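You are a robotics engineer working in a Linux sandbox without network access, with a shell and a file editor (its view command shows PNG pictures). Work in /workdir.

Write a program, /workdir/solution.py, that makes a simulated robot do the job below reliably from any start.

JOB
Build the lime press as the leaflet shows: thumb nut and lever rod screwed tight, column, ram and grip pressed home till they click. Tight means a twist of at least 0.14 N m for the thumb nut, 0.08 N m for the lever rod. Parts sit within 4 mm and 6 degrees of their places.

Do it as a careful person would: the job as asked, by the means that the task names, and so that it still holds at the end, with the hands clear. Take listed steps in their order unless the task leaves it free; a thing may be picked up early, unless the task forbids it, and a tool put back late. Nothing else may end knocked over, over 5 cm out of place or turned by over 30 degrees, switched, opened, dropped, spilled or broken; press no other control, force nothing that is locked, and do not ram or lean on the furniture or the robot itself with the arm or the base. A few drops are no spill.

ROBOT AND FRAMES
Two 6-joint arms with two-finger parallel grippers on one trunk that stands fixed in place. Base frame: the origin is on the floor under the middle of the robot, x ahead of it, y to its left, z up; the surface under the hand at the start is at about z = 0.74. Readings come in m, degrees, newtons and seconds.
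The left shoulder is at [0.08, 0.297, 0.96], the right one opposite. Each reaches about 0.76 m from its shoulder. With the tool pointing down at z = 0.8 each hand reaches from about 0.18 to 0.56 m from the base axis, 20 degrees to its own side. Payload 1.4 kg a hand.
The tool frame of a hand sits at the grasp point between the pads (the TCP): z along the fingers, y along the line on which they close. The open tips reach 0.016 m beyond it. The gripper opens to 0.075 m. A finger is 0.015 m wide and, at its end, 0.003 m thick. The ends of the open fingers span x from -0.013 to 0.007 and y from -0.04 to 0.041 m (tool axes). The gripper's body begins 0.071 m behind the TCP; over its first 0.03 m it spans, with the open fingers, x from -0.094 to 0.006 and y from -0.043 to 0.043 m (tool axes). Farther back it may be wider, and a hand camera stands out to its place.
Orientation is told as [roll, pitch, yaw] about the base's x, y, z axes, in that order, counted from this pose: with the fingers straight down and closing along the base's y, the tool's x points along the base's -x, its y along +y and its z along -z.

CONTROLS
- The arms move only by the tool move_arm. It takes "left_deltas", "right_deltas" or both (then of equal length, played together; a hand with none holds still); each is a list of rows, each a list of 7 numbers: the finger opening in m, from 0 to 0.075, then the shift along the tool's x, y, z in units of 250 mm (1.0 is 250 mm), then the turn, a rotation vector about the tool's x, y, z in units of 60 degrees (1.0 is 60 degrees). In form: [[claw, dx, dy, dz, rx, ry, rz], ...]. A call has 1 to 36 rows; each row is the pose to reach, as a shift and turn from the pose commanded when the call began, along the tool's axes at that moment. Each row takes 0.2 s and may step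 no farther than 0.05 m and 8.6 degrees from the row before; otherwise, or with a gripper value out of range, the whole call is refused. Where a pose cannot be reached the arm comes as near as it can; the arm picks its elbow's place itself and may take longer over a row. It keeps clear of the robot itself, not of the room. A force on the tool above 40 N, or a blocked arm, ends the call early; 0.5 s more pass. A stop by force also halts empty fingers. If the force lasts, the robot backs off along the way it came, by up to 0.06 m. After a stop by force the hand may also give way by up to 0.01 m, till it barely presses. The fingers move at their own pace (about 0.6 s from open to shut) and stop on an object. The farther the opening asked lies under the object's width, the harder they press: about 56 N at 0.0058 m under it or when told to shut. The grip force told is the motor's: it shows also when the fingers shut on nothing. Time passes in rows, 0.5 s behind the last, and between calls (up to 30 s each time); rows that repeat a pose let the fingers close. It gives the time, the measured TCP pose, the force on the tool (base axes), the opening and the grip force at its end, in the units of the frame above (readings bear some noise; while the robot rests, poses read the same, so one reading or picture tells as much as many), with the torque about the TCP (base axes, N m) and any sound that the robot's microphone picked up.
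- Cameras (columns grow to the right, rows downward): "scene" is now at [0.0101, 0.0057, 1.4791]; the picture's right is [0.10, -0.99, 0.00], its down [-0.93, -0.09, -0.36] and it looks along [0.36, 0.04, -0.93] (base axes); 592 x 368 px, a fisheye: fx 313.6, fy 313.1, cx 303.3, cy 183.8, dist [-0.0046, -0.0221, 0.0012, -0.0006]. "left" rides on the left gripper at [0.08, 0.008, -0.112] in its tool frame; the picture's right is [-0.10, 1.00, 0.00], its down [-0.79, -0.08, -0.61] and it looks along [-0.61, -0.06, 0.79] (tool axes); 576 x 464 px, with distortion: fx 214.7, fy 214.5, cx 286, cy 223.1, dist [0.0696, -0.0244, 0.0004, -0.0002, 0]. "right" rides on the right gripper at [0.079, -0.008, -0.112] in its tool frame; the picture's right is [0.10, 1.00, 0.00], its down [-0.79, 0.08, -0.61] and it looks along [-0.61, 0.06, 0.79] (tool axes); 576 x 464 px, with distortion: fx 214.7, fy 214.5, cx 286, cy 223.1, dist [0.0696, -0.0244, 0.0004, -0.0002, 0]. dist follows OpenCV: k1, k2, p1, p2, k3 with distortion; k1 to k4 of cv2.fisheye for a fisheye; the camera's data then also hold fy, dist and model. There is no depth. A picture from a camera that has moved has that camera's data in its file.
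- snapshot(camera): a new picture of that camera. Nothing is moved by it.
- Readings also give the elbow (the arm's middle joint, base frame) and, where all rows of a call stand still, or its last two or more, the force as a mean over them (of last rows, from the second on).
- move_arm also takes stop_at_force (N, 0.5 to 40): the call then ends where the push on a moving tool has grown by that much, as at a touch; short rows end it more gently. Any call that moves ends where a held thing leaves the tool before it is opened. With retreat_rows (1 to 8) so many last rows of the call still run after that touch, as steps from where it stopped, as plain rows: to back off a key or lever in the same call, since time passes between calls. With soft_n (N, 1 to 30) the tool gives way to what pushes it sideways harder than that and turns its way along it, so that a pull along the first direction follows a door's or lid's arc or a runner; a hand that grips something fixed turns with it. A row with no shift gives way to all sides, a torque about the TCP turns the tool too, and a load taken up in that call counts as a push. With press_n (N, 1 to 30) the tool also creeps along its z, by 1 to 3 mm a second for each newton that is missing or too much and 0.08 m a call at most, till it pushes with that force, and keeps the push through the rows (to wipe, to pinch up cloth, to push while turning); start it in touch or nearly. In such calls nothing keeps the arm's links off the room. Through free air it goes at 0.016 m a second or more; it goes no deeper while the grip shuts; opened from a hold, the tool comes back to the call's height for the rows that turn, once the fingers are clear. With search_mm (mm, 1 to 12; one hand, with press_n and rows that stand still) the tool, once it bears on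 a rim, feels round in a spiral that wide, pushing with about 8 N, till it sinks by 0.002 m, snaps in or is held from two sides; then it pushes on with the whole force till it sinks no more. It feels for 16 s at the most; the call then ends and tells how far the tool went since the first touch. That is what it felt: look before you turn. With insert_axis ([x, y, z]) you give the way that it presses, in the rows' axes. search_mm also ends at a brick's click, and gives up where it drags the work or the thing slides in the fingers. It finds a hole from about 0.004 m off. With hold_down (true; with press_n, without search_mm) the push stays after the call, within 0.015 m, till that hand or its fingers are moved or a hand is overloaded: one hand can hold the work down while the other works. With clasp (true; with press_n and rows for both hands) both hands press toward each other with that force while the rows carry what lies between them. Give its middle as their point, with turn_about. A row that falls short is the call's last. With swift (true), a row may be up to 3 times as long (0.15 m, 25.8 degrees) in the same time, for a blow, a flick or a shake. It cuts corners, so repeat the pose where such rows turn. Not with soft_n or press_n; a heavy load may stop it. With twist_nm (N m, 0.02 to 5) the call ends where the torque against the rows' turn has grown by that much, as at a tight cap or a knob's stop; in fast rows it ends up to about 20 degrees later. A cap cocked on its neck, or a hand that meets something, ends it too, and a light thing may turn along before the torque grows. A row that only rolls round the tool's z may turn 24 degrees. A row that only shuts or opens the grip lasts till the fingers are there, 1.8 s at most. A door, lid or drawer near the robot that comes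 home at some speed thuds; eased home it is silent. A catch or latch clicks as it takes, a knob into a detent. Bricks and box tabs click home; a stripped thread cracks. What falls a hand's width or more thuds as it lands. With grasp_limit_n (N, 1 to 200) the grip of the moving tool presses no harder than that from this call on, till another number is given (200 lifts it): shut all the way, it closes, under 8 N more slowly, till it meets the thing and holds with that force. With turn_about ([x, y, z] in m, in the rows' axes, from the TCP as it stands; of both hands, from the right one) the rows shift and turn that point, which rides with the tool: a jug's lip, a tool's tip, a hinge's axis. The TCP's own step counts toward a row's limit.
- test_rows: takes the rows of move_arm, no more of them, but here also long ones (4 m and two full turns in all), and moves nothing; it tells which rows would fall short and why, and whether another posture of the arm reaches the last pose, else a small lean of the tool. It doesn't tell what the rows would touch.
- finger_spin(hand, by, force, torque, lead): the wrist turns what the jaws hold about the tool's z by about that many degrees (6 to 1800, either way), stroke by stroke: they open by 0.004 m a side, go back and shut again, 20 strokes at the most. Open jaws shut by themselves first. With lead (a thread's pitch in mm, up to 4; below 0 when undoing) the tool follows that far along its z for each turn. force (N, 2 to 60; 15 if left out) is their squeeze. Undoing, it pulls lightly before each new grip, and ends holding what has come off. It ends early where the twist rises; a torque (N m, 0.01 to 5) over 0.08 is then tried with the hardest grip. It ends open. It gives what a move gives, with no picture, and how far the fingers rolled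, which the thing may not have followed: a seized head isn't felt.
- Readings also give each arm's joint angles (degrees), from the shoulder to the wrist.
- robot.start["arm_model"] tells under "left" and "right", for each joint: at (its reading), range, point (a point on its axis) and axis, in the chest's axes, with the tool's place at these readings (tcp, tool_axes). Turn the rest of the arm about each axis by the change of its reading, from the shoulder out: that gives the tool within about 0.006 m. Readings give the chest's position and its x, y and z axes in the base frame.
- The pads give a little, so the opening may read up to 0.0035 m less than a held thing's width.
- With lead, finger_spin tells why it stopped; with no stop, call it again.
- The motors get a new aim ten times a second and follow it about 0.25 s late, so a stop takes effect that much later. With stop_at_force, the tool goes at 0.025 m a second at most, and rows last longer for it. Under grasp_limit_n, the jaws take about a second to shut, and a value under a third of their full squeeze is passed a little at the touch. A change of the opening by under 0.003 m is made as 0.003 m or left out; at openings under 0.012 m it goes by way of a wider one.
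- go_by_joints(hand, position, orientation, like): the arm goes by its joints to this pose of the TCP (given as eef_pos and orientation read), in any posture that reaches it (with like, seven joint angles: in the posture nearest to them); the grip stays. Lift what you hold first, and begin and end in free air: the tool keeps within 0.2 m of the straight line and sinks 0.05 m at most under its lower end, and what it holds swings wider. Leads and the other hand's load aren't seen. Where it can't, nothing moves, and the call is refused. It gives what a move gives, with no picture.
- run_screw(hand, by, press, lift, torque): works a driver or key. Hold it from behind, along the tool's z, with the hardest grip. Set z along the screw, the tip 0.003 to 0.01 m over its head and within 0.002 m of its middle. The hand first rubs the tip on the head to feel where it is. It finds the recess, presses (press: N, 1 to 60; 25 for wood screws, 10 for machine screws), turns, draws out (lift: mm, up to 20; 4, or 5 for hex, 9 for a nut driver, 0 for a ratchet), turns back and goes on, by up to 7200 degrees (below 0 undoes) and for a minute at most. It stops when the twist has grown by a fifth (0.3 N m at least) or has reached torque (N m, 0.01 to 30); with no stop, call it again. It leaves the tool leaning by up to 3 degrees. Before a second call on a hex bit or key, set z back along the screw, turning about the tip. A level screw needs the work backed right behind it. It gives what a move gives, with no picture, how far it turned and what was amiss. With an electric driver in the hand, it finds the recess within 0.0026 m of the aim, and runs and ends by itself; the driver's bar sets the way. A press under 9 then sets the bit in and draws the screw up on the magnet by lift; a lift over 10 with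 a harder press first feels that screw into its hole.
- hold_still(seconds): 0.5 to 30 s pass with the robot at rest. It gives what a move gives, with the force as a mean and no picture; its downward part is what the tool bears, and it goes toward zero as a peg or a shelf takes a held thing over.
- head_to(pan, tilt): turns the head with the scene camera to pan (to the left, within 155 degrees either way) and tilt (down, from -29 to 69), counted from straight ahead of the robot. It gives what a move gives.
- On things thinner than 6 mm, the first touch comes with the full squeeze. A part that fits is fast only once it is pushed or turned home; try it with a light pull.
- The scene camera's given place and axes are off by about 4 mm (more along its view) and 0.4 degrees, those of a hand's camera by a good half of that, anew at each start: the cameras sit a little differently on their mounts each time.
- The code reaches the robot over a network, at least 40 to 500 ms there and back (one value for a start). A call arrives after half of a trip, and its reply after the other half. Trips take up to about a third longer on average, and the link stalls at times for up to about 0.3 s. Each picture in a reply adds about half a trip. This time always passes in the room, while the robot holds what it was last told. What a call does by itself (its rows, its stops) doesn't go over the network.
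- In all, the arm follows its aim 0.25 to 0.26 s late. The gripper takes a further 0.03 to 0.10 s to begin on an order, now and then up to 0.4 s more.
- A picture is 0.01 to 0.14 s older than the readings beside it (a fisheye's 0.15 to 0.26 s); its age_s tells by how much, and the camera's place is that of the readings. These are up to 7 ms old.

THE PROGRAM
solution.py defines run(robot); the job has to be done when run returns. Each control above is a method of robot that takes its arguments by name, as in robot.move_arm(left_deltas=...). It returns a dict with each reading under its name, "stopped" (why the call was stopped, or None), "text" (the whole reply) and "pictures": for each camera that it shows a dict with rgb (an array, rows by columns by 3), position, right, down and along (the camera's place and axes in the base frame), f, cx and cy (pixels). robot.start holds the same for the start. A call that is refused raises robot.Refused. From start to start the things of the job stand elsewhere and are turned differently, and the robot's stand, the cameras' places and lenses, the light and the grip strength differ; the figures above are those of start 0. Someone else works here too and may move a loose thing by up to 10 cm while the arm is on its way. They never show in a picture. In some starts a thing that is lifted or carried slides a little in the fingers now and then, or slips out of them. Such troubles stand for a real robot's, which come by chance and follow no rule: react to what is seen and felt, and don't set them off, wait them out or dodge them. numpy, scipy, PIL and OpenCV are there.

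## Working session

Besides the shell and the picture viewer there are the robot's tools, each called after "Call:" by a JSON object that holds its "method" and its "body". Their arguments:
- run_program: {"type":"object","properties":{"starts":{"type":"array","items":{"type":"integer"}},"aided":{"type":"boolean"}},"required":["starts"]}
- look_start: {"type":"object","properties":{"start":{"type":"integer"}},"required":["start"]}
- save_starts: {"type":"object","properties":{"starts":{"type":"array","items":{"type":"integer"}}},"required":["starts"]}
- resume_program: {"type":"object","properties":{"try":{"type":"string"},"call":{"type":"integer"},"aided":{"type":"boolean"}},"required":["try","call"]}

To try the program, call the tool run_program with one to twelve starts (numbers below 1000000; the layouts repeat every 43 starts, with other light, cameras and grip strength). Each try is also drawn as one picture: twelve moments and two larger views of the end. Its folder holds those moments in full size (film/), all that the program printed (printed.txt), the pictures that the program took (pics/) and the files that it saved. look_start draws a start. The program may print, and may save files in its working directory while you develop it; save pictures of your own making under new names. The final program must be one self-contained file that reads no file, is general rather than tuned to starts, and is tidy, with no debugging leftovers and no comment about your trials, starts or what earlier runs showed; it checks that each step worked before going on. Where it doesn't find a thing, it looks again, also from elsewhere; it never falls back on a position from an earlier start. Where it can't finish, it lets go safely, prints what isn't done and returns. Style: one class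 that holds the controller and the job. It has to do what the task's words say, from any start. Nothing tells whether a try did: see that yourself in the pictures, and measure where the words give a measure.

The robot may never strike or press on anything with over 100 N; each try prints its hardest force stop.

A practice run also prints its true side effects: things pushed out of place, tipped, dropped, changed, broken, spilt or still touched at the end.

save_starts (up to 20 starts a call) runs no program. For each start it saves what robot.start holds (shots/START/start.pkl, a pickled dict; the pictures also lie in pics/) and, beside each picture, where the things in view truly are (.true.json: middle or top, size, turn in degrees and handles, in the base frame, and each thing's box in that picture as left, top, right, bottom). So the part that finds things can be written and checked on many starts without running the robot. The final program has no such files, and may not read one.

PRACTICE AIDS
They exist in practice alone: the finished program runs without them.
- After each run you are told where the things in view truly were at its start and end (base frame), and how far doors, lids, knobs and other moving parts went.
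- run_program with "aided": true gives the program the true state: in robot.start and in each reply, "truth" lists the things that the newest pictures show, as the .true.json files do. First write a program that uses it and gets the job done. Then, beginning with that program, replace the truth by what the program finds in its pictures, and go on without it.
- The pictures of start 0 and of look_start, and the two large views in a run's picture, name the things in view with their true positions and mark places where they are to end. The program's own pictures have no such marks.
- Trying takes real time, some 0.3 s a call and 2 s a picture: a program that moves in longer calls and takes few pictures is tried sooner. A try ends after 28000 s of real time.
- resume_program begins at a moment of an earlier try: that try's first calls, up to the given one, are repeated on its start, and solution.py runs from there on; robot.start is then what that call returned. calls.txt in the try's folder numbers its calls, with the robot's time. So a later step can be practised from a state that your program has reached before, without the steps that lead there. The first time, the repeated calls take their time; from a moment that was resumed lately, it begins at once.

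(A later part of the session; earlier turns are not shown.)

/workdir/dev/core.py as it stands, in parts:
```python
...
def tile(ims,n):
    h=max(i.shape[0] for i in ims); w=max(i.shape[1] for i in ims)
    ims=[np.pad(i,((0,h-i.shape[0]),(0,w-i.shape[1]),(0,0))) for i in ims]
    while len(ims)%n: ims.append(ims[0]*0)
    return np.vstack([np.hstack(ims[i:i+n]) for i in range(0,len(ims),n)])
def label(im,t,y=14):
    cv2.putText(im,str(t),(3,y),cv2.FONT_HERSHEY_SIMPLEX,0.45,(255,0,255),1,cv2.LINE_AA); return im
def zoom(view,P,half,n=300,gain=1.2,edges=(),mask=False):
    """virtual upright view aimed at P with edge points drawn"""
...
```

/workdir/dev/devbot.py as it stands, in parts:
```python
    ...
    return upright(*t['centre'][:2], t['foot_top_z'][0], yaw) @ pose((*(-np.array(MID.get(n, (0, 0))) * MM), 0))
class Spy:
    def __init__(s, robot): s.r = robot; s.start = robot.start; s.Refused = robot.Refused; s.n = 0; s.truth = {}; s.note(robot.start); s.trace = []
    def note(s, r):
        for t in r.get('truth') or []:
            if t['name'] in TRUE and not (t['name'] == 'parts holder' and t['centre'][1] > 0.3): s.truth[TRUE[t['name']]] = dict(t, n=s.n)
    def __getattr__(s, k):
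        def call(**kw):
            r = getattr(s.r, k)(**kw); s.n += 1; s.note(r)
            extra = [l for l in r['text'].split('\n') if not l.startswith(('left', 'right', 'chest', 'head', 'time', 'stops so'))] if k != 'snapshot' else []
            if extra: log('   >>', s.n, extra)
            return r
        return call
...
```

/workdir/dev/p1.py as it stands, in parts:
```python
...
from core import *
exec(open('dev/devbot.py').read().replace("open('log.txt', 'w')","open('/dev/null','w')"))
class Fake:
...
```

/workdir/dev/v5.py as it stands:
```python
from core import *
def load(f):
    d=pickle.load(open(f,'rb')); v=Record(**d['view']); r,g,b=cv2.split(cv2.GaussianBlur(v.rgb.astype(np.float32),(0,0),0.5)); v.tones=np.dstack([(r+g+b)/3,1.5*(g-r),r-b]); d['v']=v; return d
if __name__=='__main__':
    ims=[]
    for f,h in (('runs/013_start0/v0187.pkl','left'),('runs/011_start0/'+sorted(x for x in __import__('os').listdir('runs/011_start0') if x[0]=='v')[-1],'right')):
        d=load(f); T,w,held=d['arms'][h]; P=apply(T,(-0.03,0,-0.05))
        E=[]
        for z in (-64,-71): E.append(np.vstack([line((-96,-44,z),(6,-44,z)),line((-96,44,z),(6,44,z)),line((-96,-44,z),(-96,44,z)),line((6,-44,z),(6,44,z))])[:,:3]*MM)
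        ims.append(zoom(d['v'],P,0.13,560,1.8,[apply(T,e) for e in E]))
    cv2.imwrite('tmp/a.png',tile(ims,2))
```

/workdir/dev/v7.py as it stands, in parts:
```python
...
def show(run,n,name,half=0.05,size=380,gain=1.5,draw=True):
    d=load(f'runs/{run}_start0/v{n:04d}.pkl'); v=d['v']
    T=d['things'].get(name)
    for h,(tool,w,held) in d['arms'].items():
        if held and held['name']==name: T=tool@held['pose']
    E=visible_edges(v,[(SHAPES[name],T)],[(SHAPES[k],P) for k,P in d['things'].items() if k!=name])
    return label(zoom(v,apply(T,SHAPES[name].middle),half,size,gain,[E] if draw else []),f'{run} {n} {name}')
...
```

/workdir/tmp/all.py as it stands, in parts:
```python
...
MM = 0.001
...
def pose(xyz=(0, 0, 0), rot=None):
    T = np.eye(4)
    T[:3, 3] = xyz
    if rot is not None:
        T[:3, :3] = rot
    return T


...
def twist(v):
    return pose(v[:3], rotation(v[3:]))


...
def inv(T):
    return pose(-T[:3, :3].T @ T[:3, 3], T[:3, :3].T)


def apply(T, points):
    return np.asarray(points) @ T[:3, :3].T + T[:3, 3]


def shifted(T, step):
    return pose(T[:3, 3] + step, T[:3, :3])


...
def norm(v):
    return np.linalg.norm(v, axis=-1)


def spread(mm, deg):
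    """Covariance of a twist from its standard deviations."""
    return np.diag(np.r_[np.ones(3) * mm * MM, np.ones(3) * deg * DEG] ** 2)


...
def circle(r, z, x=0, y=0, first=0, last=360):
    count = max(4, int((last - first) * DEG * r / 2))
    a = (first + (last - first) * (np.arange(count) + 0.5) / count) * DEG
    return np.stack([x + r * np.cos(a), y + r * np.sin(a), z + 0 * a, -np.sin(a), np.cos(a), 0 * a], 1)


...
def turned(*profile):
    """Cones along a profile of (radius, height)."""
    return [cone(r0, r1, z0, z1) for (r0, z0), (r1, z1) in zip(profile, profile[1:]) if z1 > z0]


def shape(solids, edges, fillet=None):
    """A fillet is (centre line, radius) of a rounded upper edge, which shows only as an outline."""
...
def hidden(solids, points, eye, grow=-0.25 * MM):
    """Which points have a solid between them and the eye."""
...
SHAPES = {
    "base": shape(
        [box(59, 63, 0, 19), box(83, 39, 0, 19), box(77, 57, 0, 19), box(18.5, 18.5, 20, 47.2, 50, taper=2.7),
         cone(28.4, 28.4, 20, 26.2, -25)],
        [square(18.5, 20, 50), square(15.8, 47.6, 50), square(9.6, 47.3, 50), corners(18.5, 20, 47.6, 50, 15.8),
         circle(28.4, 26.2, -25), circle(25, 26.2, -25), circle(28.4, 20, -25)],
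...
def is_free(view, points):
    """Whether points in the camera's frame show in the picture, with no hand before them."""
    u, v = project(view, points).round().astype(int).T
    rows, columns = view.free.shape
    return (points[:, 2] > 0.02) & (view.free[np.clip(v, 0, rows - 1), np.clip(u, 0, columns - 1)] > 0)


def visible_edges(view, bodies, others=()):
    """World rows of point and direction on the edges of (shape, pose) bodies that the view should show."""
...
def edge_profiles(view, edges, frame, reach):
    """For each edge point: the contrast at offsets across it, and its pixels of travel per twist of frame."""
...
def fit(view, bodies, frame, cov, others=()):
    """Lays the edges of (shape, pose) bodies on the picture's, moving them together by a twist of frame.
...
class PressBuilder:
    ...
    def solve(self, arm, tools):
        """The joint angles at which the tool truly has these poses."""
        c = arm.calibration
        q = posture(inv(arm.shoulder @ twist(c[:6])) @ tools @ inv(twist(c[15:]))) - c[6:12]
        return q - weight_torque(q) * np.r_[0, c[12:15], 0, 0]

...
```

View /workdir/tmp/a.png

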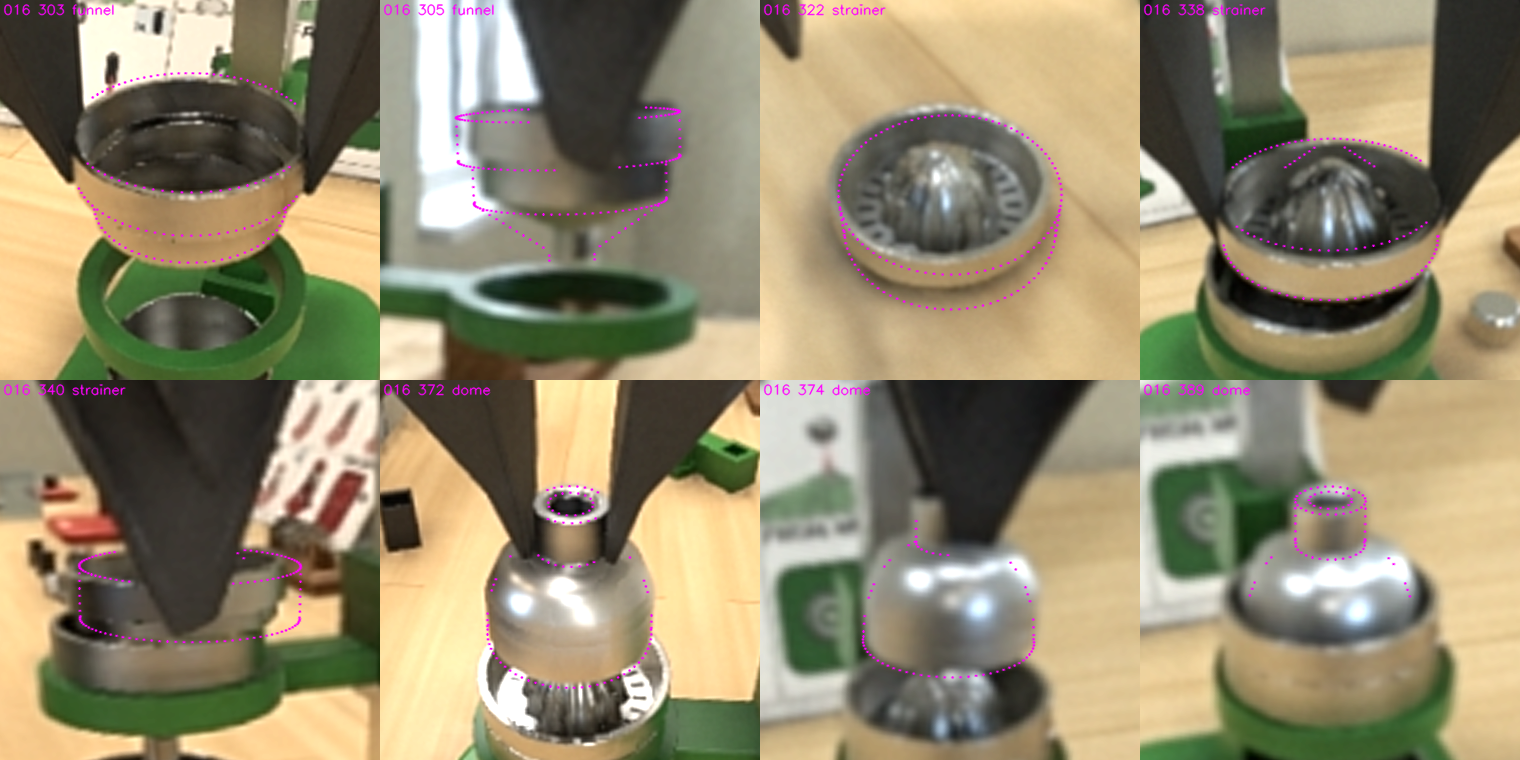

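```bash
cd /workdir && export OMP_NUM_THREADS=1 && cat > dev/lathe.py <<'EOF'
"""fits the profile of a turned part to saved views.  model(p) -> (profile, circles)"""
from v5 import *
exec(open('dev/devbot.py').read().split('class Spy')[0])
def sample(model,p,eye):
    prof,circs=model(p); E=[]
    a=(np.arange(48)+.5)*2*np.pi/48
    for r,z in circs: E.append(np.stack([r*np.cos(a),r*np.sin(a),z+0*a,-np.sin(a),np.cos(a),0*a],1))
    for (r0,z0),(r1,z1) in zip(prof,prof[1:]):
        if z1-z0<1e-6: continue
        c=(r0-(r0-r1)/(z1-z0)*(eye[2]-z0))/np.hypot(*eye[:2]); t=(np.arange(5)[:,None]+.5)/5
        for sg in(-1,1):
            an=np.arctan2(eye[1],eye[0])+sg*np.arccos(np.clip(c,-1,1)); A,B=(np.array([r*np.cos(an),r*np.sin(an),z]) for r,z in((r0,z0),(r1,z1)))
            e=np.hstack([A+t*(B-A),np.tile((B-A)/norm(B-A),(5,1))]); e[:,2]+=1e4*(abs(c)>=1); E.append(e)
    return np.vstack(E)*[MM,MM,MM,1,1,1]
def form_of(model,p):
    prof,circs=model(p); return shape(turned(*prof),[circle(*c) for c in circs])
def gather(name,specs):
    out=[]
    for run,n in specs:
        d=load(f'runs/{run}_start0/v{n:04d}.pkl'); v=d['v']; T=d['things'].get(name); sd=spread(np.array([1.5,1.5,1.]),np.array([1,1,.01]))
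        for h,(tool,w,held) in d['arms'].items():
            if held and held['name']==name: T=tool@held['pose']; sd=spread(1.5,np.array([2,2,.01]))
        if name in d['truth'] and name!='grip':
            t=d['truth'][name]; T=shifted(T,np.array(t['centre'])-apply(T,(0,0,t['size'][2]/2)))
        out.append(Record(v=v,T=T,sd=sd,others=[(SHAPES[k],P) for k,P in d['things'].items() if k!=name],tag=f'{run}:{n}',step=np.zeros(6)))
    return out
def lathe(name,model,p,specs,psd=1.0,half=0.045):
    V=gather(name,specs); keys=list(p); p0=dict(p); p=dict(p)
    for w in V: w.step=fit(w.v,[(form_of(model,p),w.T)],w.T,w.sd,w.others).step
    for window in (3,3,2,2,2,1.5,1.5):
        n=len(keys); H=np.zeros((n+6*len(V),)*2); g=np.zeros(len(H)); form=form_of(model,p)
        for i,k in enumerate(keys): H[i,i]=1/psd**2; g[i]=(p0[k]-p[k])/psd**2
        for j,w in enumerate(V):
            T=w.T@twist(w.step); eye=apply(inv(T),w.v.pose[:3,3]); E=sample(model,p,eye/MM)
            ok=(E[:,2]<1)&~hidden(form.solids,E[:,:3],eye); W=np.hstack([apply(T,E[:,:3]),E[:,3:]@T[:3,:3].T]); ok&=is_free(w.v,apply(inv(w.v.pose),W[:,:3]))
            for o,P in w.others: ok&=~hidden(o.solids,apply(inv(P),W[:,:3]),apply(inv(P),w.v.pose[:3,3]))
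            off,con,trav=edge_profiles(w.v,W[ok],T,int(np.ceil(window)))
            a,b,c=con[:,:-2],con[:,1:-1],con[:,2:]; pk=b*(b>=a)*(b>c)*np.exp(-(off[1:-1]/window)**2); k=pk.argmax(1); r=np.arange(len(k)); a,b,c=a[r,k],b[r,k],c[r,k]
            gap=off[1:-1][k]+.5*np.clip(.5*(a-c)/(a-2*b+c-1e-9),-.5,.5); wt=(pk[r,k]>0)*(b>.015)*b/(b+.04)/(1+(gap/(.35*window))**2); w.share=wt.mean()
            J=np.zeros((len(gap),len(H))); J[:,n+6*j:n+6*j+6]=trav
            for i,kk in enumerate(keys): J[:,i]=np.clip(((sample(model,{**p,kk:p[kk]+.01},eye/MM)-E)[ok,:3]*trav[:,:3]).sum(1)/.01,-5,5)
            H+=J.T*wt@J/.16/3; g+=J.T*wt@gap/.16/3; s=slice(n+6*j,n+6*j+6); R=np.linalg.inv(w.sd); H[s,s]+=R; g[s]-=R@w.step
        x=np.linalg.solve(H,g)
        for i,k in enumerate(keys): p[k]+=x[i]
        for j,w in enumerate(V): w.step=w.step+x[n+6*j:n+6*j+6]
    sd=np.sqrt(np.diag(np.linalg.inv(H))); print(name,' '.join(f'{k}={p[k]:.1f}({sd[i]:.1f})' for i,k in enumerate(keys)))
    ims=[]
    for w in V:
        T=w.T@twist(w.step); print('  ',w.tag,'%.2f'%w.share,(w.step*U).round(1)[:5]); f=form_of(model,p)
        ims.append(label(zoom(w.v,apply(T,f.middle),half,380,1.5,[visible_edges(w.v,[(f,T)],w.others)]),w.tag))
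    return ims
EOF
cat > dev/m2.py <<'EOF'
from lathe import *
ims=[]
cup=lambda p:([(p['r0'],0),(p['r1'],54)],[(p['r0'],0),(p['r1'],p['h'])])
ims+=lathe('cup',cup,dict(r0=24.3,r1=27,h=54),[('013',77),('013',84),('013',86),('013',187)])
fun=lambda p:([(p['s'],0),(p['s'],p['zs']),(p['b'],p['zb']),(p['b'],p['zl']),(p['r'],p['zl']),(p['r'],40)],[(p['s'],0),(p['b'],p['zb']),(p['r'],p['zl']),(p['r']-.5,40)])
ims+=lathe('funnel',fun,dict(s=4.5,zs=9,b=25.3,zb=17.3,r=29,zl=28.5),[('016',303),('016',305),('016',310),('016',312)],2)
st=lambda p:([(p['b'],0),(p['b'],p['zl']),(p['r'],p['zl']),(p['r'],p['h']),(p['c'],p['h']),(3,25)],[(p['b'],0),(p['r'],p['zl']),(p['r']-.5,p['h'])])
ims+=lathe('strainer',st,dict(b=25.5,zl=6,r=29,h=17,c=11),[('016',322),('016',338),('016',340),('016',352)],2)
do=lambda p:([(p['r0'],0),(p['r1'],10),(p['r2'],18),(p['r3'],24),(p['r4'],p['z']-1),(p['n'],p['z']),(p['n'],40)],[(p['r0'],0),(p['n'],p['z']),(p['n']-.2,40),(p['i'],40)])
ims+=lathe('dome',do,dict(r0=23,r1=23,r2=21.5,r3=18,r4=14,z=28.5,n=9,i=5.5),[('016',363),('016',372),('016',374),('016',379),('016',381),('016',388),('016',389)],2)[:4]
cv2.imwrite('tmp/a.png',tile(ims,4))
EOF
python3 dev/m2.py
```

```text
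cup r0=23.9(0.2) r1=25.5(0.2) h=53.7(0.3)
   013:77 0.60 [ 1.3 -0.5 -0.6 -0.  -0.1]
   013:84 0.61 [ 0.4  1.2 -0.3  0.2 -0.3]
   013:86 0.59 [ 1.2  0.   0.4 -0.3 -1.3]
   013:187 0.56 [ 0.  -0.2  2.1 -1.1  0.7]
funnel s=4.8(0.3) zs=7.2(0.5) b=24.8(0.2) zb=17.1(0.2) r=27.8(0.2) zl=27.8(0.2)
   016:303 0.61 [-2.  -0.6  0.1 -0.2  0.8]
   016:305 0.50 [ 0.7 -1.2  0.8  0.1 -2.2]
   016:310 0.55 [-1.   0.2  1.2  1.  -0.6]
   016:312 0.53 [-0.5 -0.2  0.7  1.3 -0.7]
strainer b=24.9(0.3) zl=5.2(0.3) r=28.5(0.1) h=16.9(0.2) c=12.3(0.4)
   016:322 0.43 [ 2.4 -2.7 -0.4  2.5 -0.5]
   016:338 0.56 [-1.8  1.8  0.2  0.9 -0.6]
   016:340 0.46 [-1.6  0.   0.2 -0.6 -1.3]
   016:352 0.47 [ 0.  -0.2 -0.9  2.6 -2. ]
dome r0=22.7(0.2) r1=23.3(0.2) r2=22.5(0.2) r3=18.6(0.3) r4=14.1(0.7) z=28.6(0.2) n=9.5(0.1) i=6.5(0.1)
   016:363 0.60 [-0.3  1.1  0.2  0.1  0.5]
   016:372 0.51 [ 0.3  1.2 -2.7 -2.3 -0. ]
   016:374 0.60 [ 0.4 -0.2 -0.3 -1.6  0.9]
   016:379 0.61 [-0.6  0.2  0.6 -0.1 -0.9]
   016:381 0.61 [ 0.4  0.5  0.2 -0.4  0.1]
   016:388 0.67 [-0.3 -0.3  0.3  0.1  0. ]
   016:389 0.49 [ 0.3  0.8  0.2 -0.1  0.3]
```

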